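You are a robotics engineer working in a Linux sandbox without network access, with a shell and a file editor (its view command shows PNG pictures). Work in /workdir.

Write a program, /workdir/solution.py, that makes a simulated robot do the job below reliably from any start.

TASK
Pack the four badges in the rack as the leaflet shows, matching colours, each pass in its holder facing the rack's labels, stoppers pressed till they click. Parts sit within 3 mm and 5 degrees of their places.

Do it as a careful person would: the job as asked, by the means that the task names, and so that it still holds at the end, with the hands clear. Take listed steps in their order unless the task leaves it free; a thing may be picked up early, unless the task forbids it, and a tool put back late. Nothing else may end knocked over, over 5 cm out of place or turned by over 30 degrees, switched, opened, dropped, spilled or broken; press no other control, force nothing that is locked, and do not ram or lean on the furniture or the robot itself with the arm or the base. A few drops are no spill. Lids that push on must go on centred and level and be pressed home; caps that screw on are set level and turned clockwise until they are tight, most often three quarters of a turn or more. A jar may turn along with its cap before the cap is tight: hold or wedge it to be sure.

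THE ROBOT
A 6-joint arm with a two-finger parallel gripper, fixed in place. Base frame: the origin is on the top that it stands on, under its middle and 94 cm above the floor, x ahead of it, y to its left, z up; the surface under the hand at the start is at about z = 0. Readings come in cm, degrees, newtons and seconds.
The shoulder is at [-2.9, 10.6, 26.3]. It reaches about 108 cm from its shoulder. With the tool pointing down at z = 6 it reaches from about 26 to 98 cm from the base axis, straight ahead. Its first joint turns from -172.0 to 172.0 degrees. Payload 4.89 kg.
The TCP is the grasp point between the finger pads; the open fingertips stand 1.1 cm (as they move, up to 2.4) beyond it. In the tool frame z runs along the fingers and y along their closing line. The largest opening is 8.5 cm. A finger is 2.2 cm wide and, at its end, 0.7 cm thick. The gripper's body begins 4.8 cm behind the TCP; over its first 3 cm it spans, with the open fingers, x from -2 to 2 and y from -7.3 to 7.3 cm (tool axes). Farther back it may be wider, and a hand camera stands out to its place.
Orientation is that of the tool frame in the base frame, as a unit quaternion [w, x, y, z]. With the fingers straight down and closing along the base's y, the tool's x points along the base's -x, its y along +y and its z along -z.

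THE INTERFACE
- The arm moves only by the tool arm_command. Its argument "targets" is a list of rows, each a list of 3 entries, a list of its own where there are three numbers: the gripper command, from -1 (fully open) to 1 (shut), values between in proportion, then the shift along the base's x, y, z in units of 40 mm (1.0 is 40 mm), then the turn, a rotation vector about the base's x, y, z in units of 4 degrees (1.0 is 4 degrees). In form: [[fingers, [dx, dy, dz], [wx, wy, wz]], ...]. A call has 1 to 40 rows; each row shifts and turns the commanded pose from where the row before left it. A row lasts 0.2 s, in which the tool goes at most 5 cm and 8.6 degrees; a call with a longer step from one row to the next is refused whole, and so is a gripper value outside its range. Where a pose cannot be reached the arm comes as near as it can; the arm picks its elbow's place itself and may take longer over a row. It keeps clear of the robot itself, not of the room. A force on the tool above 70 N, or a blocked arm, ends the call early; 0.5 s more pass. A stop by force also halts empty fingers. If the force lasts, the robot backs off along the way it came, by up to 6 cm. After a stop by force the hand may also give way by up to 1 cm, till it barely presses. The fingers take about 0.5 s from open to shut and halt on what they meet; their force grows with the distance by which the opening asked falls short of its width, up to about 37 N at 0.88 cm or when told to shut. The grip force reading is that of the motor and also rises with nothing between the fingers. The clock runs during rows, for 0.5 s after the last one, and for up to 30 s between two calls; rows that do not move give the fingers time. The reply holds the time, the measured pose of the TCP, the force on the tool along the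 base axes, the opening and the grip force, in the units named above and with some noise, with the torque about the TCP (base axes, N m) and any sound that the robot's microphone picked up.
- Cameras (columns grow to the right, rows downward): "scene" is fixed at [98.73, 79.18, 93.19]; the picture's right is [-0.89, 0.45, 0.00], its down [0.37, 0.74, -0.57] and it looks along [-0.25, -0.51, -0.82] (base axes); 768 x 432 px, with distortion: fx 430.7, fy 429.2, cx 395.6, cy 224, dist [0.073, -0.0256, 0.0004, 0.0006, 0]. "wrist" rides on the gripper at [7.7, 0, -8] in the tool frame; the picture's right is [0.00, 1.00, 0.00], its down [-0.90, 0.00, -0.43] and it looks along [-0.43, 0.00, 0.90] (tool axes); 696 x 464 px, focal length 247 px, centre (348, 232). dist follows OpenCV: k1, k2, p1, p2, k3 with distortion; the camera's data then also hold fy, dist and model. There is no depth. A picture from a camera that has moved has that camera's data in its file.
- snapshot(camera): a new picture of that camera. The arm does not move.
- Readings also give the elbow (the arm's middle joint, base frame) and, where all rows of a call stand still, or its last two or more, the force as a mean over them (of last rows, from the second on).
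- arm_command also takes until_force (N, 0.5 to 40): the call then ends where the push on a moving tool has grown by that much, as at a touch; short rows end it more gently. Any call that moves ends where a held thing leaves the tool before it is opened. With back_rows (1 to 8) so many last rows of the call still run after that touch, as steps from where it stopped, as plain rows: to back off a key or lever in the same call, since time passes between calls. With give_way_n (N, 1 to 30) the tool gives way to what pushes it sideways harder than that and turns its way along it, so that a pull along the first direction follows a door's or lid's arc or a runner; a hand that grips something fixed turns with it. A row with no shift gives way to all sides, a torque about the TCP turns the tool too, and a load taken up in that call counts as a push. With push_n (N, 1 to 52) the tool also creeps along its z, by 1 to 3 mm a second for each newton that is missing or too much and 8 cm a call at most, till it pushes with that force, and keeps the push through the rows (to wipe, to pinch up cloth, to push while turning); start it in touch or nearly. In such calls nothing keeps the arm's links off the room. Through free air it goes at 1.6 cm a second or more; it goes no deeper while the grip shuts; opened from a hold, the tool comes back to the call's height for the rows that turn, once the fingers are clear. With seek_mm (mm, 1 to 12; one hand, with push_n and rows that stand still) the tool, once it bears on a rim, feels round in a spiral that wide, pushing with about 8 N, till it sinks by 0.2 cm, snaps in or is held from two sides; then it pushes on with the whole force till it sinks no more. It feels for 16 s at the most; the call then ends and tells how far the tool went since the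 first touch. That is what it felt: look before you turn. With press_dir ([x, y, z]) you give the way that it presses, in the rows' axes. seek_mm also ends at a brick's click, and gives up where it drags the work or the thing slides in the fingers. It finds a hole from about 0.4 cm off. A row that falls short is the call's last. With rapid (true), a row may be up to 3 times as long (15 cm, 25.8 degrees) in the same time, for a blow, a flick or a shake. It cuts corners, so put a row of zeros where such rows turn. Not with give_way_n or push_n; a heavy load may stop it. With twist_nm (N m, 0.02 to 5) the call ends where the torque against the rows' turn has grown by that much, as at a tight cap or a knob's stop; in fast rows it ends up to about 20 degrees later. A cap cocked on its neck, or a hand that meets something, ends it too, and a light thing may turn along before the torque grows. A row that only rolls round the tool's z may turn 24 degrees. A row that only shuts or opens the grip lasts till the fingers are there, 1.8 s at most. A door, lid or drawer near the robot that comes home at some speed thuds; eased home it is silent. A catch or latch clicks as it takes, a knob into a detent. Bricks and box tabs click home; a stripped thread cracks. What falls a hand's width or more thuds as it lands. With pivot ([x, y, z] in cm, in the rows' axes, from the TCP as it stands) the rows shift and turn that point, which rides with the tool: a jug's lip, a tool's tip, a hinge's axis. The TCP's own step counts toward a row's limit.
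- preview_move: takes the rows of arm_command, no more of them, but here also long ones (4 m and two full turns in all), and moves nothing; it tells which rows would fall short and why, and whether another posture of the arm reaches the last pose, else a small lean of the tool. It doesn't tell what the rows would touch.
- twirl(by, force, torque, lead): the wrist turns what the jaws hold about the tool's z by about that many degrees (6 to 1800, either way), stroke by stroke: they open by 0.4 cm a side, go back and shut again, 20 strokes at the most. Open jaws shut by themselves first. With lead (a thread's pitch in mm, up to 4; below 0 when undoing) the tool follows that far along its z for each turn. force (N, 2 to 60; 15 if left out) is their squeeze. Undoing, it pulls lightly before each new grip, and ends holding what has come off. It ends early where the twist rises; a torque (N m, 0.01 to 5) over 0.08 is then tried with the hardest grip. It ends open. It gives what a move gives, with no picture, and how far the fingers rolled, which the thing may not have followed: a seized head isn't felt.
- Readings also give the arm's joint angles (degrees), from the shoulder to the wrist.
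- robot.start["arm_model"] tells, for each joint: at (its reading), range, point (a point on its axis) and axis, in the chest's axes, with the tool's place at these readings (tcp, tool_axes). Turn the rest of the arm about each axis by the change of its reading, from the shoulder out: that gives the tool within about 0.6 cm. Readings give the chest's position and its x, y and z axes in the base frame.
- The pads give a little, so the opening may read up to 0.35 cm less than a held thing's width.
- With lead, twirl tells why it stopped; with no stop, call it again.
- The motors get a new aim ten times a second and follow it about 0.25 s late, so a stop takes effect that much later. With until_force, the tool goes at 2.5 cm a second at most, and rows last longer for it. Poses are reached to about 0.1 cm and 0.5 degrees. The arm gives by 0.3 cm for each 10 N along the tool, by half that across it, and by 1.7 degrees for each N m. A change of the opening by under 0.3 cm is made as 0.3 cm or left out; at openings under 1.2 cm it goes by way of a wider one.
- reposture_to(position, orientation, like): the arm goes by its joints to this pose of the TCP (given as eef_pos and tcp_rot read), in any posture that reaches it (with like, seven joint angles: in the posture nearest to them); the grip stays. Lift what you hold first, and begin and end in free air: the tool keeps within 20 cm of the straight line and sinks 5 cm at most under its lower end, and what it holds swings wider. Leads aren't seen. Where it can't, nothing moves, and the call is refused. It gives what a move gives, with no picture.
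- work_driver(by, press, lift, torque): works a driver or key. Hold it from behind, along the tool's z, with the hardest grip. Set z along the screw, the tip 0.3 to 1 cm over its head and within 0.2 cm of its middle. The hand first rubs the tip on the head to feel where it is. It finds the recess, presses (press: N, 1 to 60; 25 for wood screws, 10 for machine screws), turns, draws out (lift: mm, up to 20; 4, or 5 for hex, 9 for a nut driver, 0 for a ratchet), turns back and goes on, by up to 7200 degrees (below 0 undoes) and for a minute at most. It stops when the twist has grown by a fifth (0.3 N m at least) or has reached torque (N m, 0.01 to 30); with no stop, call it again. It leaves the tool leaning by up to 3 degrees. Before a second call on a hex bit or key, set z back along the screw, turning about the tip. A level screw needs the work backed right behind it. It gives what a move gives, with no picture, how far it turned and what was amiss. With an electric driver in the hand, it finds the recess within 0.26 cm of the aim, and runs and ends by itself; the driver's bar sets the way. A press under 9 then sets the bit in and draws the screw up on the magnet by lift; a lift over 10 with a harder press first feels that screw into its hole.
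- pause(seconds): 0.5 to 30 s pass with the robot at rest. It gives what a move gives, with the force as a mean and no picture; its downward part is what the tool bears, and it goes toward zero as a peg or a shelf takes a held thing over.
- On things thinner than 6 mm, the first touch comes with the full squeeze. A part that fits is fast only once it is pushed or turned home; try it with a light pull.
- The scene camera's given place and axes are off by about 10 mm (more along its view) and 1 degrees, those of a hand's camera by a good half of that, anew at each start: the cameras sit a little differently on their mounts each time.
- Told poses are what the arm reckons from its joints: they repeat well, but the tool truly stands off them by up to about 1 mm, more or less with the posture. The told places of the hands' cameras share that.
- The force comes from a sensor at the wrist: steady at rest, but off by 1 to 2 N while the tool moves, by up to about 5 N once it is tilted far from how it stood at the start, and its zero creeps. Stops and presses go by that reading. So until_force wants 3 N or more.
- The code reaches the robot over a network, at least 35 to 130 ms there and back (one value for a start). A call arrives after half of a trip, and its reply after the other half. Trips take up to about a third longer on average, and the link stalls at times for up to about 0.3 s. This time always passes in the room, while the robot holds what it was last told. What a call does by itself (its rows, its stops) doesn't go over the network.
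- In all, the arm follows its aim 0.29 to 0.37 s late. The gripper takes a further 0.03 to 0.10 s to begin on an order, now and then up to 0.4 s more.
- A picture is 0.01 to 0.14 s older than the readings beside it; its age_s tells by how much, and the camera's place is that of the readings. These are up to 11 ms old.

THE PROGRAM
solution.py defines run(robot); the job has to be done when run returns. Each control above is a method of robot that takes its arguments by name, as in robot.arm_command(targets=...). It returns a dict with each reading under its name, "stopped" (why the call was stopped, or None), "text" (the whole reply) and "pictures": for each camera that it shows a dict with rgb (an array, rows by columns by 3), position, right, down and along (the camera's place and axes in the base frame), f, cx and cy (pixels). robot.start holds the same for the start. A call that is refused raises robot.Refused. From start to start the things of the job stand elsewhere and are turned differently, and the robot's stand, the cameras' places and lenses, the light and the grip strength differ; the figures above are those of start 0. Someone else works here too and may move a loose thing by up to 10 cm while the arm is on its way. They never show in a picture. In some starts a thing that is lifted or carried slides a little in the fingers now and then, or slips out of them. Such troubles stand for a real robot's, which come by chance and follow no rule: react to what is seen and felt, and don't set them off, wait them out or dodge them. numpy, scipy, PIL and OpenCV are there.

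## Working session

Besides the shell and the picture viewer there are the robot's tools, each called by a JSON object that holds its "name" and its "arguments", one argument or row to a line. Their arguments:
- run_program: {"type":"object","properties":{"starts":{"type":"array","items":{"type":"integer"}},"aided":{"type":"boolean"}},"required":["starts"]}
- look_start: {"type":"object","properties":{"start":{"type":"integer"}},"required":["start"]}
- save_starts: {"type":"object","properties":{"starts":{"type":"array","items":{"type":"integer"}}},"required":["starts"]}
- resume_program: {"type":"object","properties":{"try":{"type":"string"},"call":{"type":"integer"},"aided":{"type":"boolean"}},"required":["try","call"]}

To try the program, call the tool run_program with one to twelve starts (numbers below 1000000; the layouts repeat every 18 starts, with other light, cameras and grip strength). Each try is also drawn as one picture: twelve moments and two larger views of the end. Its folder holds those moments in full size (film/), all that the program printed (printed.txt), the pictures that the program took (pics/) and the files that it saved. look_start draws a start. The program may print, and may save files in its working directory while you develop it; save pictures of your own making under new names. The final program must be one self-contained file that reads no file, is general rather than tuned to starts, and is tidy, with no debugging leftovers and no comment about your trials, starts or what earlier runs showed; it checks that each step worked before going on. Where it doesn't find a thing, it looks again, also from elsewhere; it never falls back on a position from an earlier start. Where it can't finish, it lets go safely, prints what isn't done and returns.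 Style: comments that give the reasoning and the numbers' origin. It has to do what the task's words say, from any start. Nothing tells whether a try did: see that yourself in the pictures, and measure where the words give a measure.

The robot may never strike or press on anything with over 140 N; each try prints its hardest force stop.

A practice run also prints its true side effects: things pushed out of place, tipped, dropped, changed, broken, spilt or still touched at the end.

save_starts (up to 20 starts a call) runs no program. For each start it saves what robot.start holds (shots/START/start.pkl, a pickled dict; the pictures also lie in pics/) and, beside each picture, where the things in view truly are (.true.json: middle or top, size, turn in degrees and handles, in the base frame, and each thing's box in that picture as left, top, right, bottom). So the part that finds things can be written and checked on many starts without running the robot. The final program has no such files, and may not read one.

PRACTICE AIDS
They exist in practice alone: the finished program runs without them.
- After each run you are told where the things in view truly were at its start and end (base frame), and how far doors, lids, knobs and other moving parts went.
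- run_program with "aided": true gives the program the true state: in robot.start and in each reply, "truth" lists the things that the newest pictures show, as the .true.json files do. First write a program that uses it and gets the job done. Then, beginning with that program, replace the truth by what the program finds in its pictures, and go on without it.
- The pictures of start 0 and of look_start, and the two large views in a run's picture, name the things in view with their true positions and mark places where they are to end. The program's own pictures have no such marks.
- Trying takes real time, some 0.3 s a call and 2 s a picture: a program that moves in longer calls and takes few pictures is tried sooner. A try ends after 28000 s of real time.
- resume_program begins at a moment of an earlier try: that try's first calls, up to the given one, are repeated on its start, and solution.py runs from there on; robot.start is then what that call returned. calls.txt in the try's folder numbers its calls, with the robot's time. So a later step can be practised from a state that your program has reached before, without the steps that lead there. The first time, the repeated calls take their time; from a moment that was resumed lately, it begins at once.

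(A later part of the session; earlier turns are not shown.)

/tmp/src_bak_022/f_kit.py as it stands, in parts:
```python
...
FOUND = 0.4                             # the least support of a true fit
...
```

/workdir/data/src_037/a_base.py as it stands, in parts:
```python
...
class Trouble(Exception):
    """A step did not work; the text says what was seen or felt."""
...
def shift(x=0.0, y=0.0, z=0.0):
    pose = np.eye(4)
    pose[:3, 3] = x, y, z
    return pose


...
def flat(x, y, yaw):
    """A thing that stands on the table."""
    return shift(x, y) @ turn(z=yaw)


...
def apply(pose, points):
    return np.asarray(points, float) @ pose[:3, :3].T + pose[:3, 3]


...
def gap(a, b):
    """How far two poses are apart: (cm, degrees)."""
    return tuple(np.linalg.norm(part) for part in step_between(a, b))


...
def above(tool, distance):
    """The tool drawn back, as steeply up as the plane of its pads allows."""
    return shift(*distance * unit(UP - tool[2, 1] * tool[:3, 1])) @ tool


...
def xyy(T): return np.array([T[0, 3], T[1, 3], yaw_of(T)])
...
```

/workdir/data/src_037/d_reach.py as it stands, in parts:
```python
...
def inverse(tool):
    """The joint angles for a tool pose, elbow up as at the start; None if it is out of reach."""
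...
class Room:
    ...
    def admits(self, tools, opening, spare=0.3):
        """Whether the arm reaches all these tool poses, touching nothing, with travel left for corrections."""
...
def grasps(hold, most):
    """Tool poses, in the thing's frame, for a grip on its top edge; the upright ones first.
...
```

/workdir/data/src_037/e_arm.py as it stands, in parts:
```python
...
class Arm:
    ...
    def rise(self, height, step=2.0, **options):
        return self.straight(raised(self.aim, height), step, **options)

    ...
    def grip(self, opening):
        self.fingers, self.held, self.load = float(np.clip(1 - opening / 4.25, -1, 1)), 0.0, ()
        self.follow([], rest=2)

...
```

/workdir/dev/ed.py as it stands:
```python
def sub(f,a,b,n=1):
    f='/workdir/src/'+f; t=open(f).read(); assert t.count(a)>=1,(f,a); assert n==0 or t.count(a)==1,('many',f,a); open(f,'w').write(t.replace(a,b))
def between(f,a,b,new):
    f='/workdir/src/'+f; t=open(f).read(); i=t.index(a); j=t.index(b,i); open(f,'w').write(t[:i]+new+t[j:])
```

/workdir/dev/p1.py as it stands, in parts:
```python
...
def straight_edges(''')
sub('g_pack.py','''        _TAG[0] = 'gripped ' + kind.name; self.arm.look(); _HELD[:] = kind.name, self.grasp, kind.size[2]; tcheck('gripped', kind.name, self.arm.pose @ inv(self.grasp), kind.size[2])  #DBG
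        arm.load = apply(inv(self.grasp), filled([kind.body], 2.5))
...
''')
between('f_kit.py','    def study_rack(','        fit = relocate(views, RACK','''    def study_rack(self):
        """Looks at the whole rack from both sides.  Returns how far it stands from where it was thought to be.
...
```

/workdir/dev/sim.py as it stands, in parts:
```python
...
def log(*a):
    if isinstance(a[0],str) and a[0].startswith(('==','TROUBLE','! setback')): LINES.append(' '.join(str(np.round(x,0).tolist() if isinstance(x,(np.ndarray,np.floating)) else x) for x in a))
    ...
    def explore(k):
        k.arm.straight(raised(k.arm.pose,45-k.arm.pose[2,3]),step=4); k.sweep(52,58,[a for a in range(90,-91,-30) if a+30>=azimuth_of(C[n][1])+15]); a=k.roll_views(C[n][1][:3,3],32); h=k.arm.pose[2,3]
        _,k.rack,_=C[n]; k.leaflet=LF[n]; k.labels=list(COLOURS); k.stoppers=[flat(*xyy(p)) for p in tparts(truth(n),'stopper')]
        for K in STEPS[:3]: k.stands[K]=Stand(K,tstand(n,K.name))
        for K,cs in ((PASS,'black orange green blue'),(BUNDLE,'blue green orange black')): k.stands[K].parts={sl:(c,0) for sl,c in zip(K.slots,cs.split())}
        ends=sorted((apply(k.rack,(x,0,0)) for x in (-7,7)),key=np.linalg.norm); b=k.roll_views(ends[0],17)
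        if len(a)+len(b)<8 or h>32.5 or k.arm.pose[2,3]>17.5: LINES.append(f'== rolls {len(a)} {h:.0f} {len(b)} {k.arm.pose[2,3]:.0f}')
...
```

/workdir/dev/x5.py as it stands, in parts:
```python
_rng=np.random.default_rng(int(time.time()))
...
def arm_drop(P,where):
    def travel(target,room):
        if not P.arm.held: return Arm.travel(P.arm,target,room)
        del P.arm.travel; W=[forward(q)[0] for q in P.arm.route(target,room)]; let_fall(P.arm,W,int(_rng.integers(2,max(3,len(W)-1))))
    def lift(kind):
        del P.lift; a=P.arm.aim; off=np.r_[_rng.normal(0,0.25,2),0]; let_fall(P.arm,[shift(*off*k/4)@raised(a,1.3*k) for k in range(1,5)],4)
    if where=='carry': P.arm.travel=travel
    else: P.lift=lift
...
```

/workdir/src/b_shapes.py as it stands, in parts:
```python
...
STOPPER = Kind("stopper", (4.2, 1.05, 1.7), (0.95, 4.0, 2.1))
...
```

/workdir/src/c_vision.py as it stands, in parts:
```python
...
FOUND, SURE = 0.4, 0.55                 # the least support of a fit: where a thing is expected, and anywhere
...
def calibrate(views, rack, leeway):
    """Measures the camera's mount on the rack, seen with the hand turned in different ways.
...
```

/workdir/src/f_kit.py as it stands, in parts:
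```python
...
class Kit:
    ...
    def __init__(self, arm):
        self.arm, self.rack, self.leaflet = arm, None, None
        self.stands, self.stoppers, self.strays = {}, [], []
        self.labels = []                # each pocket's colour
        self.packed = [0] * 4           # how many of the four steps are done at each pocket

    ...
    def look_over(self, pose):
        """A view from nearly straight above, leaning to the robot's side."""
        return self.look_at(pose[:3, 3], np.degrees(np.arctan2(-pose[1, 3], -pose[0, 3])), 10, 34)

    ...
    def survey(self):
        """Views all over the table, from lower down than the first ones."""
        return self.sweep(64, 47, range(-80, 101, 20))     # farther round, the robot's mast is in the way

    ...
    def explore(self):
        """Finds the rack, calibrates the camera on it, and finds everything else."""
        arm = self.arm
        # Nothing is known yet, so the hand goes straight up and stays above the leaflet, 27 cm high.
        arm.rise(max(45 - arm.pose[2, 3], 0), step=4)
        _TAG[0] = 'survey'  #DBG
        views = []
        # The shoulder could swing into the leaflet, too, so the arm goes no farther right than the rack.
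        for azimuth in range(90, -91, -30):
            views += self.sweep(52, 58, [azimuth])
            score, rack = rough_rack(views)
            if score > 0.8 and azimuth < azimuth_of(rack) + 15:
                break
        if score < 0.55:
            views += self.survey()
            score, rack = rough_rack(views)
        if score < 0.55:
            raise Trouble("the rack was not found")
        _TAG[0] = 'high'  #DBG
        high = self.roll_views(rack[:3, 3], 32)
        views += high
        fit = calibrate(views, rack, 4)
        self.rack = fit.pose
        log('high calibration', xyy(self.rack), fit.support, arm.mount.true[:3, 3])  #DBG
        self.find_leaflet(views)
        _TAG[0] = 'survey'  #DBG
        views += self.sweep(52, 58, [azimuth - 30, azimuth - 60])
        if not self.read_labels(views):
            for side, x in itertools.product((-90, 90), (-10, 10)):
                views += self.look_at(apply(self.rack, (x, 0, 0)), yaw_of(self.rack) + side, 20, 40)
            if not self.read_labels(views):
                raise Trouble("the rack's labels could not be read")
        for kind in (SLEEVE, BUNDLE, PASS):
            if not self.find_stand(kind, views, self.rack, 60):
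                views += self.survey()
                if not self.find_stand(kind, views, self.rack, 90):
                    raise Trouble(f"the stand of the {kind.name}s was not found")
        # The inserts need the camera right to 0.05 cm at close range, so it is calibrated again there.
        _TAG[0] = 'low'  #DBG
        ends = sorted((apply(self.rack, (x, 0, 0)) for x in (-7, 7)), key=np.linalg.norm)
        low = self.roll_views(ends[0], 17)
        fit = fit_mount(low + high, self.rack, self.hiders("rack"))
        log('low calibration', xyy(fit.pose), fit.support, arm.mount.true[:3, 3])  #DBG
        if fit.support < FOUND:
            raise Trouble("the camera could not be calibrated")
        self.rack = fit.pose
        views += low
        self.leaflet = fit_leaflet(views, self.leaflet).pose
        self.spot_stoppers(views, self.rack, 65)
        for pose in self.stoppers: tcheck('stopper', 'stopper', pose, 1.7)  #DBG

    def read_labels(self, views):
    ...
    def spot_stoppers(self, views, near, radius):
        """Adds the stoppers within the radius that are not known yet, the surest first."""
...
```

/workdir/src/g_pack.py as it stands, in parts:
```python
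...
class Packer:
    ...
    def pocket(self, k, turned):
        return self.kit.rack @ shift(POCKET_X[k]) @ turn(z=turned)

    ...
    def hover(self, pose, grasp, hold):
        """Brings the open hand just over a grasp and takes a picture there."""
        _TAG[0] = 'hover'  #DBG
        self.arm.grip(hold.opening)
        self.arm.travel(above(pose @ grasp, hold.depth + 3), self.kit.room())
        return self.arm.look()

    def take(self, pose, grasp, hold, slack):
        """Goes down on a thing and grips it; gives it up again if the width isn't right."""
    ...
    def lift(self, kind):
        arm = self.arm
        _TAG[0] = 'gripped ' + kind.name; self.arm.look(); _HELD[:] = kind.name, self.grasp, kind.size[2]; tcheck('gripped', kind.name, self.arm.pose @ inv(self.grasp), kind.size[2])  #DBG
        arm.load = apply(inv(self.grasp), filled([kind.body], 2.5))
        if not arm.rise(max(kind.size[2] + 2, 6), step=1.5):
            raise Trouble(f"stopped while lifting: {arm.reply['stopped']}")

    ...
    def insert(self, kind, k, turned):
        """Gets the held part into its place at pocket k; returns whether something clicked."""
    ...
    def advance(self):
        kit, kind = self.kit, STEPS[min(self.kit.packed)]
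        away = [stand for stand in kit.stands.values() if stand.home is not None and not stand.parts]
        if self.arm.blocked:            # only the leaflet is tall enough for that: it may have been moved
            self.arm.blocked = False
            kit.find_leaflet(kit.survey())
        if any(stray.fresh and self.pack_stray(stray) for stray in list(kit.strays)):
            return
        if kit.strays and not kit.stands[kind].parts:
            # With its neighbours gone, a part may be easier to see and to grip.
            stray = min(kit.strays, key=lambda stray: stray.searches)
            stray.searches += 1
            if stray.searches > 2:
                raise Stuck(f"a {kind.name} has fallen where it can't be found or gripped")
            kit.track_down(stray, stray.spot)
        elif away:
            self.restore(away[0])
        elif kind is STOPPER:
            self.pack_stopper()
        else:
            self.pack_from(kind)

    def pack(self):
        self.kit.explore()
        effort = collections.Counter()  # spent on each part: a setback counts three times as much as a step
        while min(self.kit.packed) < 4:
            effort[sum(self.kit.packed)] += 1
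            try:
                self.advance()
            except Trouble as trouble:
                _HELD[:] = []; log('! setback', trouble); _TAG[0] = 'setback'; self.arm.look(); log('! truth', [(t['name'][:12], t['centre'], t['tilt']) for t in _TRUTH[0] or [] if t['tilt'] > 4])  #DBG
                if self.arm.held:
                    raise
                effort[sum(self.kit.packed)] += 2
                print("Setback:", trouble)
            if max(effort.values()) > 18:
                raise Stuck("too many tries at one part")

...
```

```bash
cd /workdir/dev; python - <<'E'
from ed import *
between('f_kit.py','        # Nothing is known yet, so the hand','        _TAG[0] = \'survey\'  #DBG\n        views = []','''        if self.rack is None:           # with nothing known, the hand goes straight up, above the 27 cm of the leaflet
            arm.rise(max(45 - arm.pose[2, 3], 0), step=4)
        self.stands, self.stoppers = {}, []
''')
sub('f_kit.py','''        fit = calibrate(views, rack, 4)
        self.rack = fit.pose
        log('high calibration', xyy(self.rack), fit.support, arm.mount.true[:3, 3])  #DBG
''','''        fit = calibrate(views, rack, 4)
        self.rack = fit.pose
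        log('high calibration', xyy(self.rack), fit.support, arm.mount.true[:3, 3])  #DBG
        if fit.support < SURE:
            raise Trouble("the views of the rack do not agree")
''')
sub('f_kit.py','''        if fit.support < FOUND:
            raise Trouble("the camera could not''','''        if fit.support < 0.65:          # a true fit has over 0.8, a trapped one about 0.5
            raise Trouble("the camera could not''')
between('g_pack.py','    def pack(self):','            effort[sum(self.kit.packed)] += 1','''    def pack(self):
        effort = collections.Counter()  # spent on each part: a setback counts three times as much as a step
        while min(self.kit.packed) < 4:
''')
sub('g_pack.py','''        away = [stand''','''        if not kit.explored:
            return kit.explore()
        away = [stand''')
sub('f_kit.py','''        self.labels = []                # each''','''        self.explored = False
        self.labels = []                # each''')
sub('f_kit.py','''        self.spot_stoppers(views, self.rack, 65)
''','''        self.spot_stoppers(views, self.rack, 65)
        self.explored = True
''')
t=open('sim.py').read().replace("        ends=sorted((apply(k.rack","        k.explored=True; ends=sorted((apply(k.rack"); open('sim.py','w').write(t)
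E
sed -n '/^_rng/,/^def run/p' x5.py | sed '$d' > x6.py; cat >> x6.py <<'E'
def run(robot):
    P=Packer(robot); _P[0]=P; kit=P.kit; arm=P.arm; kit.explore(); kit.packed=[0]*4
    def fresh(views):
        for v in views:
            for t in v.truth:
                if 'stopper' in t['name'] and all(np.linalg.norm(p[:2,3]-t['centre'][:2])>2.1 for p in kit.stoppers): return t
    def grasp_for(pose):
        room=kit.room()
        for g in grasps(STOPPER.hold,10):
            if room.admits([above(pose@g,z) for z in (0,2,4)],4.0): return g
    pose=None
    for i in range(9):
        g=None if pose is None else grasp_for(pose)
        if g is None:
            if pose is not None: kit.stoppers.append(pose)
            for n in _rng.permutation(len(kit.stoppers)):
                pose=kit.stoppers.pop(n); g=grasp_for(pose)
                if g is not None: break
                kit.stoppers.insert(n,pose)
            else: return
        try:
            P.hover(pose,g,STOPPER.hold); log('! hovered',_N[0]-1)
            P.take(pose,g,STOPPER.hold,0.6); log('! width',arm.opening); P.lift(STOPPER)
            goal=min((P.pocket(int(_rng.integers(4)),a)@shift(z=24.8)@g for a in (0,180)),key=lambda t:gap(t,arm.pose)[1]+1e3*(inverse(t) is None))
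            arm_drop(P,'carry'); arm.travel(goal,kit.room())
        except Trouble as e: log('! e',e)
        except TypeError: arm.grip(4)
        at=arm.pose[:3,3]; arm.rise(max(20-at[2],0)); _TAG[0]='after'; t=fresh(kit.look_over(flat(*at[:2],0))) or fresh(kit.survey())
        log('! fell',at,t and (t['centre'],t['yaw'],t['tilt'],t['foot_top_z']))
        pose=t and flat(*t['centre'][:2],t['yaw'])
        if t: _TAG[0]='over'; kit.look_over(pose); log('! over',_N[0]-1)
E
cd ..; python build.py dbg dev/x6.py
```

```text
(no output)
```

{"name": "run_program", "arguments": {
  "starts": [90,94,100],
  "aided": true
}}

```text
start 90: the program ran to its end; ended at 198 s after 111 calls; force stops 0; side effects: none; picture: runs/039_start90/film.png
truly, at the start (base frame, cm): clear badge sleeve middle [78.4, -9.5, 6.8], turned 91.0 degrees; orange lanyard bundle middle [62.5, 59.5, 6.2], turned 97.0 degrees; visitor pass middle [71.5, 48.5, 5.3], turned 87.0 degrees; clear badge sleeve middle [78.1, 1.1, 6.8], turned 91.0 degrees; black lanyard bundle middle [70.9, 60.4, 6.2], turned 97.0 degrees; staff pass middle [65.5, 48.8, 5.3], turned 87.0 degrees; clear badge sleeve middle [70.8, -9.7, 6.8], turned 91.0 degrees; blue lanyard bundle middle [61.4, 69.0, 6.2], turned 97.0 degrees; contractor pass middle [71.1, 40.9, 5.3], turned 87.0 degrees; clear badge sleeve middle [70.5, 0.9, 6.8], turned 91.0 degrees; green lanyard bundle middle [69.8, 70.0, 6.2], turned 97.0 degrees; press pass middle [65.3, 41.2, 5.3], turned 87.0 degrees; sleeve stopper middle [58.9, 48.8, 0.9], turned -118.0 degrees; sleeve stopper middle [52.9, 3.4, 0.9], turned 103.0 degrees; sleeve stopper middle [60.2, 23.7, 0.9], turned -83.0 degrees; sleeve stopper middle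 [70.1, 18.6, 0.9], turned 31.0 degrees
truly, at the end (base frame, cm): clear badge sleeve middle [78.4, -9.5, 6.8], turned 91.0 degrees; orange lanyard bundle middle [62.5, 59.5, 6.2], turned 97.0 degrees; visitor pass middle [71.5, 48.5, 5.3], turned 87.0 degrees; clear badge sleeve middle [78.1, 1.1, 6.8], turned 91.0 degrees; black lanyard bundle middle [70.9, 60.4, 6.2], turned 97.0 degrees; staff pass middle [65.5, 48.8, 5.3], turned 87.0 degrees; clear badge sleeve middle [70.8, -9.7, 6.8], turned 91.0 degrees; blue lanyard bundle middle [61.4, 69.0, 6.2], turned 97.0 degrees; contractor pass middle [71.1, 40.9, 5.3], turned 87.0 degrees; clear badge sleeve middle [70.5, 0.9, 6.8], turned 91.0 degrees; green lanyard bundle middle [69.8, 70.0, 6.2], turned 97.0 degrees; press pass middle [65.3, 41.2, 5.3], turned 87.0 degrees; sleeve stopper middle [58.9, 48.8, 0.9], turned -118.0 degrees; sleeve stopper middle [65.9, 7.4, 0.9], turned 64.0 degrees; sleeve stopper middle [71.2, 35.0, 0.9], turned -148.0 degrees; sleeve stopper middle [79.6, 31.8, 4.9], turned 69.0 degrees

start 94: the program ran to its end; ended at 276 s after 155 calls; force stops 0; side effects: none; picture: runs/039_start94/film.png
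truly, at the start (base frame, cm): clear badge sleeve middle [92.2, -14.4, 6.8], turned 157.0 degrees; orange lanyard bundle middle [15.7, -40.4, 6.2], turned 166.0 degrees; visitor pass middle [27.7, -32.0, 5.3], turned -180.0 degrees; clear badge sleeve middle [82.4, -10.2, 6.8], turned 157.0 degrees; black lanyard bundle middle [17.8, -32.2, 6.2], turned 166.0 degrees; staff pass middle [27.7, -38.0, 5.3], turned -180.0 degrees; clear badge sleeve middle [89.2, -21.4, 6.8], turned 157.0 degrees; blue lanyard bundle middle [6.4, -38.0, 6.2], turned 166.0 degrees; contractor pass middle [35.3, -32.0, 5.3], turned -180.0 degrees; clear badge sleeve middle [79.4, -17.2, 6.8], turned 157.0 degrees; green lanyard bundle middle [8.5, -29.8, 6.2], turned 166.0 degrees; press pass middle [35.3, -37.8, 5.3], turned -180.0 degrees; sleeve stopper middle [59.7, -36.2, 0.9], turned -20.0 degrees; sleeve stopper middle [85.1, -37.8, 0.9], turned 131.0 degrees; sleeve stopper middle [72.6, -34.6, 0.9], turned 36.0 degrees; sleeve stopper middle [48.8, -32.9, 0.9], turned -12.0 degrees
truly, at the end (base frame, cm): clear badge sleeve middle [92.2, -14.4, 6.8], turned 157.0 degrees; orange lanyard bundle middle [15.7, -40.4, 6.2], turned 166.0 degrees; visitor pass middle [27.7, -32.0, 5.3], turned -180.0 degrees; clear badge sleeve middle [82.4, -10.2, 6.8], turned 157.0 degrees; black lanyard bundle middle [17.8, -32.2, 6.2], turned 166.0 degrees; staff pass middle [27.7, -38.0, 5.3], turned -180.0 degrees; clear badge sleeve middle [89.2, -21.4, 6.8], turned 157.0 degrees; blue lanyard bundle middle [6.4, -38.0, 6.2], turned 166.0 degrees; contractor pass middle [35.3, -32.0, 5.3], turned -180.0 degrees; clear badge sleeve middle [79.4, -17.2, 6.8], turned 157.0 degrees; green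 lanyard bundle middle [8.5, -29.8, 6.2], turned 166.0 degrees; press pass middle [35.3, -37.8, 5.3], turned -180.0 degrees; sleeve stopper middle [43.4, -18.3, 4.9], turned 129.0 degrees; sleeve stopper middle [54.8, -27.6, 1.1], turned -38.0 degrees; sleeve stopper middle [46.2, -28.4, 0.9], turned 32.0 degrees; sleeve stopper middle [48.8, -30.3, 1.0], turned 23.0 degrees

start 100: the program ran to its end; ended at 259 s after 155 calls; force stops 0; side effects: none; picture: runs/039_start100/film.png
truly, at the start (base frame, cm): clear badge sleeve middle [69.7, -20.6, 6.8], turned 85.0 degrees; orange lanyard bundle middle [69.2, 54.2, 6.2], turned 55.0 degrees; visitor pass middle [58.8, 37.6, 5.3], turned 126.0 degrees; clear badge sleeve middle [70.7, -10.0, 6.8], turned 85.0 degrees; black lanyard bundle middle [76.1, 49.4, 6.2], turned 55.0 degrees; staff pass middle [53.9, 34.1, 5.3], turned 126.0 degrees; clear badge sleeve middle [62.1, -19.8, 6.8], turned 85.0 degrees; blue lanyard bundle middle [74.7, 62.0, 6.2], turned 55.0 degrees; contractor pass middle [63.3, 31.4, 5.3], turned 126.0 degrees; clear badge sleeve middle [63.1, -9.3, 6.8], turned 85.0 degrees; green lanyard bundle middle [81.6, 57.2, 6.2], turned 55.0 degrees; press pass middle [58.6, 28.1, 5.3], turned 126.0 degrees; sleeve stopper middle [58.3, 17.2, 0.9], turned 161.0 degrees; sleeve stopper middle [71.0, 15.1, 0.9], turned -171.0 degrees; sleeve stopper middle [54.2, -1.2, 0.9], turned -114.0 degrees; sleeve stopper middle [64.8, 1.7, 0.9], turned 129.0 degrees
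truly, at the end (base frame, cm): clear badge sleeve middle [69.7, -20.6, 6.8], turned 85.0 degrees; orange lanyard bundle middle [69.2, 54.2, 6.2], turned 55.0 degrees; visitor pass middle [58.8, 37.6, 5.3], turned 126.0 degrees; clear badge sleeve middle [70.7, -10.0, 6.8], turned 85.0 degrees; black lanyard bundle middle [76.1, 49.4, 6.2], turned 55.0 degrees; staff pass middle [53.9, 34.1, 5.3], turned 126.0 degrees; clear badge sleeve middle [62.1, -19.8, 6.8], turned 85.0 degrees; blue lanyard bundle middle [74.7, 62.0, 6.2], turned 55.0 degrees; contractor pass middle [63.3, 31.4, 5.3], turned 126.0 degrees; clear badge sleeve middle [63.1, -9.3, 6.8], turned 85.0 degrees; green lanyard bundle middle [81.6, 57.2, 6.2], turned 55.0 degrees; press pass middle [58.6, 28.1, 5.3], turned 126.0 degrees; sleeve stopper middle [58.3, 17.2, 0.9], turned 161.0 degrees; sleeve stopper middle [70.8, 15.4, 0.9], turned -168.0 degrees; sleeve stopper middle [75.9, 12.3, 1.5], turned -94.0 degrees; sleeve stopper middle [70.7, 4.3, 0.9], turned 118.0 degrees
```

```bash
cd /workdir; grep -h "^! fell\|^! width\|^! e\|calibration" runs/039_*/log.txt | cut -c1-140
```

```text
high calibration [80.06, 19.98, 89.98] 0.77 [7.66, 0.06, -7.35]
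low calibration [80.06, 19.98, -89.93] 0.85 [7.68, 0.08, -7.32]
! width 2.13
! e a part slipped out of the fingers
! fell [73.55, 14.23, 27.32] ([69.6, 9.1, 0.9], -99.0, 0, [0.0, 1.7])
! width 2.09
! e a part slipped out of the fingers
! fell [76.3, 11.66, 17.83] ([71.0, 9.5, 0.9], -98.0, 0, [0.0, 1.7])
! width 2.09
! e a part slipped out of the fingers
! fell [75.05, 7.79, 14.82] ([71.2, 9.5, 0.9], -98.0, 0, [0.0, 1.7])
! width 2.13
! e a part slipped out of the fingers
! fell [78.36, 12.88, 21.18] ([73.3, 10.0, 0.9], -69.0, 0, [0.0, 1.7])
! width 2.13
! e a part slipped out of the fingers
! fell [76.54, 8.17, 14.94] ([73.4, 10.0, 0.9], -69.0, 0, [0.0, 1.7])
! width 2.09
! e a part slipped out of the fingers
! fell [80.76, 29.64, 23.41] ([72.9, 28.9, 0.9], -89.0, 180, [0.0, 1.7])
! width 2.13
! e a part slipped out of the fingers
! fell [79.09, 19.1, 22.39] ([73.1, 23.7, 0.9], -88.0, 180, [0.0, 1.7])
! width 2.09
! e a part slipped out of the fingers
! fell [79.48, 9.4, 23.01] ([75.9, 12.3, 1.5], -94.0, 144, [0.0, 3.0])
! width 2.13
! e a part slipped out of the fingers
! fell [74.54, 7.21, 17.55] ([70.7, 4.3, 0.9], 118.0, 0, [0.0, 1.7])
high calibration [80.08, 29.98, 90.01] 0.76 [8.06, -0.21, -8.25]
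low calibration [80.08, 30.0, -89.84] 0.85 [8.08, -0.16, -8.25]
! width 2.07
! e a part slipped out of the fingers
! fell [71.99, 30.97, 14.64] ([66.8, 27.4, 0.9], -85.0, 0, [0.0, 1.7])
! width 2.07
! e a part slipped out of the fingers
! fell [71.75, 24.32, 13.91] ([66.0, 27.2, 0.9], -80.0, 0, [0.0, 1.7])
! width 2.11
! e a part slipped out of the fingers
! fell [78.79, 38.8, 20.03] ([71.2, 35.0, 0.9], -148.0, 0, [0.0, 1.7])
! width 2.07
! e a part slipped out of the fingers
! fell [53.56, 3.27, 15.35] ([53.0, 3.4, 0.9], 103.0, 0, [0.0, 1.7])
! width 2.07
! e a part slipped out of the fingers
! fell [56.59, 3.89, 23.2] ([65.9, 7.4, 0.9], 64.0, 0, [0.0, 1.7])
! width 2.07
! e a part slipped out of the fingers
! fell [81.44, 37.54, 22.0] ([79.6, 31.8, 4.9], 69.0, 0, [4.0, 5.7])
high calibration [45.06, -19.9, 0.01] 0.79 [7.4, -0.49, -8.24]
low calibration [45.05, -19.9, -0.02] 0.83 [7.4, -0.43, -8.25]
! width 2.06
! e a part slipped out of the fingers
! fell [44.88, -31.35, 28.49] ([46.3, -28.7, 0.9], 24.0, 0, [0.0, 1.7])
! width 2.06
! e a part slipped out of the fingers
! fell [61.34, -29.69, 17.63] ([60.8, -33.3, 0.9], -17.0, 0, [0.0, 1.7])
! width 2.13
! e a part slipped out of the fingers
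! fell [61.67, -29.19, 15.59] ([60.7, -33.3, 0.9], -16.0, 0, [0.0, 1.7])
! width 2.13
! e a part slipped out of the fingers
! fell [44.63, -23.78, 25.99] ([43.4, -18.3, 4.9], 129.0, 180, [4.0, 5.7])
! width 2.13
! e a part slipped out of the fingers
! fell [45.01, -31.82, 15.1] ([48.8, -33.3, 0.9], -15.0, 0, [0.0, 1.7])
! width 2.13
! e a part slipped out of the fingers
! fell [50.74, -27.32, 18.78] ([48.8, -30.3, 1.0], 23.0, 62, [-0.3, 2.4])
! width 2.06
! e a part slipped out of the fingers
! fell [63.78, -28.58, 26.64] ([65.2, -29.3, 0.9], -62.0, 0, [0.0, 1.7])
! width 2.13
! e a part slipped out of the fingers
! fell [54.31, -30.75, 19.48] ([59.4, -31.2, 0.9], -43.0, 0, [0.0, 1.7])
! width 2.13
! e a part slipped out of the fingers
! fell [53.55, -23.58, 23.58] ([54.8, -27.6, 1.1], -38.0, 90, [0.0, 2.1])
```

```bash
cd /workdir && ls && wc -l src/*.py && cat build.py && cat src/a_base.py src/b_shapes.py
```

```text
build.py
data
dev
pics
runs
shots
solution.py
src
start0
v
   143 src/a_base.py
   129 src/b_shapes.py
   430 src/c_vision.py
   139 src/d_reach.py
   127 src/dd_fallen.py
   120 src/e_arm.py
   465 src/f_kit.py
   608 src/g_pack.py
  2161 total
import glob,re,sys
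def build(debug=True,extra=''):
    t=''.join(open(f).read() for f in sorted(glob.glob('/workdir/src/*.py')))
    if not debug:
        t=re.sub(r'(?ms)^[ \t]*#DBG\{\n.*?^[ \t]*#DBG\}\n','',t)
        t=''.join(l for l in t.splitlines(True) if '#DBG' not in l)
    return t+extra
if __name__=='__main__':
    extra=open(sys.argv[2]).read() if len(sys.argv)>2 else ''
    open('/workdir/solution.py','w').write(build(sys.argv[1]!='final',extra))
"""Packs four badges: sleeves, lanyard bundles, passes and stoppers, in the leaflet's order.

Lengths are in cm and angles in degrees; a pose is a 4 x 4 matrix in the base frame, and the
table top is z = 0.  Each thing's own frame has x along its width, y towards its front and its
origin in the middle of its foot.
"""
import collections
import contextlib
import functools
import itertools

import cv2
import numpy as np
from scipy import fft
from scipy.spatial.transform import Rotation

UP = np.array([0.0, 0.0, 1.0])


class Trouble(Exception):
    """A step did not work; the text says what was seen or felt."""


class Lost(Trouble):
    """A part has left the fingers, or is not where they went for it."""


class Stuck(Exception):
    """The job can't be finished; the text says why."""


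# ---------------------------------------------------------------------------------- poses

def shift(x=0.0, y=0.0, z=0.0):
    pose = np.eye(4)
    pose[:3, 3] = x, y, z
    return pose


def turn(x=0.0, y=0.0, z=0.0):
    """The pose that turns by this rotation vector."""
    pose = np.eye(4)
    pose[:3, :3] = cv2.Rodrigues(np.radians([x, y, z]).astype(float))[0]
    return pose


def flat(x, y, yaw):
    """A thing that stands on the table."""
    return shift(x, y) @ turn(z=yaw)


def inv(pose):
    back = np.eye(4)
    back[:3, :3] = pose[:3, :3].T
    back[:3, 3] = -pose[:3, 3] @ pose[:3, :3]
    return back


def apply(pose, points):
    return np.asarray(points, float) @ pose[:3, :3].T + pose[:3, 3]


def yaw_of(pose):
    return np.degrees(np.arctan2(pose[1, 0], pose[0, 0]))


def step_between(a, b):
    """The shift and the rotation vector, in base axes, that take pose a to pose b."""
    return b[:3, 3] - a[:3, 3], Rotation.from_matrix(b[:3, :3] @ a[:3, :3].T).as_rotvec(degrees=True)


def gap(a, b):
    """How far two poses are apart: (cm, degrees)."""
    return tuple(np.linalg.norm(part) for part in step_between(a, b))


def between(a, b, t):
    move, spin = step_between(a, b)
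    pose = turn(*spin * t) @ a
    pose[:3, 3] = a[:3, 3] + move * t
    return pose


def raised(pose, z):
    return shift(z=z) @ pose


def unit(vectors):
    return vectors / (np.linalg.norm(vectors, axis=-1, keepdims=True) + 1e-12)


def above(tool, distance):
    """The tool drawn back, as steeply up as the plane of its pads allows."""
    return shift(*distance * unit(UP - tool[2, 1] * tool[:3, 1])) @ tool


def pose_of(position, columns):
    pose = shift(*position)
    u, _, v = np.linalg.svd(np.array(columns, float).T)
    pose[:3, :3] = u @ v
    return pose


# Fingers straight down, closing along y; the camera is then on the -x side and looks towards +x.
DOWN = np.diag([-1.0, 1.0, -1.0, 1.0])
#DBG{
import pickle, time
_LOG = []; _N = [0]; _TRUTH = [None]; _TAG = ['']
def log(*a):
    if isinstance(a[0], str) and a[0] == 'cmd':
        o = a[3]; _CLK[0] = o['clock']
        a = ('  cmd', a[1], a[2] or '', o['clock'], o['eef_pos'], 'F', o['wrist_force'], o['ft_torque'], 'w', o['width'], o['grasp_force'], (o['stopped'] or '').replace('the force on the tool changed by as much as was asked; the commanded pose now lies on the row\'s line, as far along as the tool got', 'touch'), o.get('heard', ''))
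    with open('log.txt', 'a') as f:
        print(*[np.round(x, 2).tolist() if isinstance(x, (np.ndarray, np.floating)) else x for x in a], file=f)
_CLK = [0]
def keep(view, shot):
    view.number = _N[0]; _N[0] += 1; _TRUTH[0] = shot.get('truth'); view.truth = _TRUTH[0]
    pic = dict(shot['pictures']['wrist']); pic['rgb'] = cv2.imencode('.png', pic['rgb'])[1]
    pickle.dump(dict(picture=pic, width=view.opening, truth=view.truth, mount=view.mount.true, tag=_TAG[0], state=state()), open('v%03d.pkl' % view.number, 'wb'))
    log('look', view.number, _TAG[0], view.tool[:3, 3])
    return view
_HELD = []; _P = [None]; _LAST = [None]
def in_hand(arm):
    if _HELD and arm.reply.get('truth'):
        _TRUTH[0] = arm.reply['truth']; pose = arm.pose @ inv(_HELD[1]); T = tparts(_HELD[0]); c = apply(pose, (0, 0, _HELD[2] / 2))
        if T:
            t = min(T, key=lambda t: np.linalg.norm(t[1][:3, 3] - c))[0]; off = apply(inv(pose), t['centre']) - (0, 0, _HELD[2] / 2)
            if _LAST[0] is not None and (np.abs(off - _LAST[0])[[0, 2]].max() > 0.25): log('! hand', _CLK[0], arm.pose[2, 3].round(), off, 'tilt', t['tilt'], t['foot_top_z'], 'w', arm.opening, arm.reply['stopped'] or '', arm.reply.get('heard', ''))
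            _LAST[0] = off
    else: _LAST[0] = None
def state():
    if _P[0] is None: return None
    k = _P[0].kit
    return dict(rack=k.rack, leaflet=k.leaflet, stands={K.name: (s.pose, dict(s.parts)) for K, s in k.stands.items()}, stoppers=list(k.stoppers), strays=[(s.kind.name, s.colour, s.pose) for s in k.strays], packed=list(k.packed), labels=k.labels, grasp=_P[0].grasp)
def xyy(T): return np.array([T[0, 3], T[1, 3], yaw_of(T)])
def tparts(kind):
    return [(t, shift(*t['centre'])) for t in _TRUTH[0] or [] if [k for k in ('stopper', 'sleeve', 'bundle', 'pass') if k in t['name']][0] == kind]
def tcheck(label, kind, pose, height):
    c = apply(pose, (0, 0, height / 2)); T = tparts(kind)
    if T:
        t = min(T, key=lambda t: np.linalg.norm(t[1][:3, 3] - c))[0]
        log('TRUE', label, t['name'], 'off', apply(inv(pose), t['centre']) - (0, 0, height / 2), 'yaw', round(float((t['yaw'] + 180 - yaw_of(pose) + 180) % 360 - 180), 1), 'tilt', t['tilt'], t['foot_top_z'])
#DBG}

# --------------------------------------------------------------------------------- shapes

def outline(x, y, half_x, half_y, z):
    """The four edges of a level rectangle."""
    corners = [(x + a * half_x, y + b * half_y, z) for a, b in ((-1, -1), (1, -1), (1, 1), (-1, 1))]
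    return list(zip(corners, corners[1:] + corners[:1]))


def face_outline(half_x, y, z0, z1):
    """The four edges of an upright rectangle: foot, side, top, side."""
    corners = [(-half_x, y, z0), (half_x, y, z0), (half_x, y, z1), (-half_x, y, z1)]
    return list(zip(corners, corners[1:] + corners[:1]))


def block(x, y, half_x, half_y, z0, z1):
    return (x - half_x, y - half_y, z0), (x + half_x, y + half_y, z1)


def filled(blocks, spacing):
    """Points all through the blocks."""
    return np.array([p for low, high in blocks for p in itertools.product(
        *(np.linspace(a, b, 1 + int(np.ceil(abs(b - a) / spacing))) for a, b in zip(low, high)))])


def walls(x, y, outer, inner, top):
    """The four walls of a pocket, as blocks."""
    (a, b), (c, d) = outer, inner
    return ([block(x, y + s * (b + d) / 2, a, (b - d) / 2, 0, top) for s in (-1, 1)]
            + [block(x + s * (a + c) / 2, y, (a - c) / 2, b, 0, top) for s in (-1, 1)])


class Shape:
    """The edges that a thing shows, as points with tangents, and the blocks that hide them."""

    def __init__(self, edges, blocks=(), spacing=0.5):
        points, tangents = [], []
        for start, end in np.array(edges, float):
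            length = np.linalg.norm(end - start)
            count = max(1, int(length / spacing))
            points += [start + (end - start) * (k + 1) / (count + 1) for k in range(count)]
            tangents += [(end - start) / length] * count
        self.points, self.tangents = np.array(points), np.array(tangents)
        self.blocks = np.array(blocks, float).reshape(-1, 2, 3)


# All sizes below were measured by fitting these outlines to calibrated close-ups of the kit.
POCKET_X = (15.6, 5.2, -5.2, -15.6)     # the rack's pockets, left to right as seen from its labels


def rack_shape():
    edges, blocks = outline(0, 0, 21.2, 3.2, 1.2), [block(0, 0, 21.2, 3.2, -1, 1.2)]
    for x in POCKET_X:
        edges += outline(x, 0, 4.9, 1.745, 4.0) + outline(x, 0, 4.25, 1.1, 3.75)
        blocks += walls(x, 0, (4.9, 1.745), (4.25, 1.1), 3.75)
    return Shape(edges, blocks)


def leaflet_shape():
    """The board's outline and its long printed lines."""
    lines = [((-21, 0), (21, 0)), ((-21, 30), (21, 30)), ((-21, 0), (-21, 30)), ((21, 0), (21, 30)),
             ((-20, 26.8), (20, 26.8)), ((-20, 13.6), (20, 13.6)), ((-20, 7.35), (-6.4, 7.35)), ((-20, 5.3), (-6.4, 5.3))]
    return Shape([apply(LEAFLET_LEAN, [(x, 0, z) for x, z in line]) for line in lines], spacing=1.0)


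def patch(half_x, y, z0, z1):
    """Level rows of points all over an upright rectangle on a thing's face."""
    x, z = np.meshgrid(np.linspace(-half_x, half_x, 12), np.linspace(z0, z1, 12))
    return np.dstack([x, np.full_like(x, y), z])


# How a thing is gripped: the height of its top, how far below that the fingertips go, the
# opening to come with, and the width that the gripper then reads.
Hold = collections.namedtuple("Hold", "top depth opening width")


class Kind:
    """One sort of part: its half width, half thickness and height, and how it is gripped."""

    def __init__(self, name, size, hold):
        self.name, self.size, self.hold = name, size, Hold(size[2], *hold)
        self.body = block(0, 0, *size[:2], 0, size[2])


class Slotted(Kind):
    """A sort of part that comes upright in a stand with four slots (all widths are halves)."""

    def __init__(self, name, size, hold, opaque, slot, outer, inner, top):
        super().__init__(name, size, hold)
        self.top = top
        self.opaque = [block(0, 0, *b) for b in opaque]     # what it hides, leaning either way in its slot
        self.base = (slot[0] + outer[0] + 0.25, slot[1] + outer[1] + 0.85)
        self.slots = [(a * slot[0], b * slot[1]) for a in (-1, 1) for b in (-1, 1)]
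        edges, blocks = outline(0, 0, *self.base, 1.0), [block(0, 0, *self.base, -1, 1.0)]
        for x, y in self.slots:
            edges += outline(x, y, *outer, top) + outline(x, y, *inner, top)
            blocks += walls(x, y, outer, inner, top)
        self.stand = Shape(edges, blocks)
        # The stand is pulled by an empty slot: by its outer wall if a finger fits in, else by both walls.
        thickness = outer[1] - inner[1] if inner[1] > 1 else 2 * outer[1]
        self.handle, self.handle_offset = Hold(top, 1.3, thickness + 1.8, thickness), outer[1] - thickness / 2


LEAFLET_LEAN = shift(z=0.62) @ turn(x=30.35)
RACK, LEAFLET = rack_shape(), leaflet_shape()
SLEEVE = Slotted("sleeve", (4.2, 1.05, 11.6), (2.6, 4.5, 2.1), [],
                 slot=(5.3, 3.8), outer=(4.8, 1.65), inner=(4.3, 1.15), top=2.8)
BUNDLE = Slotted("bundle", (3.7, 0.65, 10.4), (1.9, 2.5, 0.16), [(3.8, 0.8, 0, 5.8), (3.6, 0.45, 0, 10.5)],
                 slot=(4.8, 4.2), outer=(4.1, 0.8), inner=(3.57, 0.28), top=2.8)
PASS = Slotted("pass", (2.7, 0.04, 8.56), (1.8, 2.5, 0.08), [(2.8, 0.15, 0, 4), (2.8, 0.35, 4, 8.6)],
               slot=(3.8, 3.0), outer=(3.3, 0.57), inner=(2.85, 0.12), top=3.2)
# A stopper is held by its head alone: fingertips lower than that would land on the sleeve's rim.
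STOPPER = Kind("stopper", (4.2, 1.05, 1.7), (0.95, 4.0, 2.1))
STOPPER_HEAD = Shape(outline(0, 0, 4.2, 1.05, 1.7) + outline(0, 0, 4.2, 1.05, 0.6),
                     [block(0, 0, 4.2, 1.05, 0.6, 1.7)], 0.3)
SLEEVE_ENDS = Shape(outline(0, 0, 4.2, 1.05, 11.6) + outline(0, 0, 4.2, 1.05, 0.1), spacing=0.3)    # rim and floor
STEPS = [SLEEVE, BUNDLE, PASS, STOPPER]
# What shows of a part that has fallen: a sleeve's floor, rim and side seams; a holder's plate and
# the lanyard wound round it; a pass's outline.
FALLEN = {SLEEVE: Shape([edge for z in (0, 11.25, 11.6) for edge in outline(0, 0, 4.2, 1.05, z)]
                        + face_outline(4.2, 0, 0.5, 11.1)[1::2] + face_outline(3.95, 0, 0.5, 11.1)[1::2]),
          BUNDLE: Shape(face_outline(3.5, -0.1, 0, 10.4)
                        + face_outline(3.6, 0.6, 2.8, 5.7) + face_outline(3.6, -0.6, 2.8, 5.7),
                        [block(0, -0.1, 3.5, 0.08, 0, 10.4), block(0, 0, 3.6, 0.6, 2.8, 5.7)]),
          PASS: Shape(face_outline(2.7, 0, 0, 8.56))}
# A lying part can only be gripped across its width, with the fingertips just off the table.
# That would buckle a pass.
ACROSS = {SLEEVE: Hold(1.05, 1.55, 8.5, 8.4), BUNDLE: Hold(0.65, 1.2, 8.5, 7.0)}
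RIM = 12.8                              # the top of a sleeve in the rack
```

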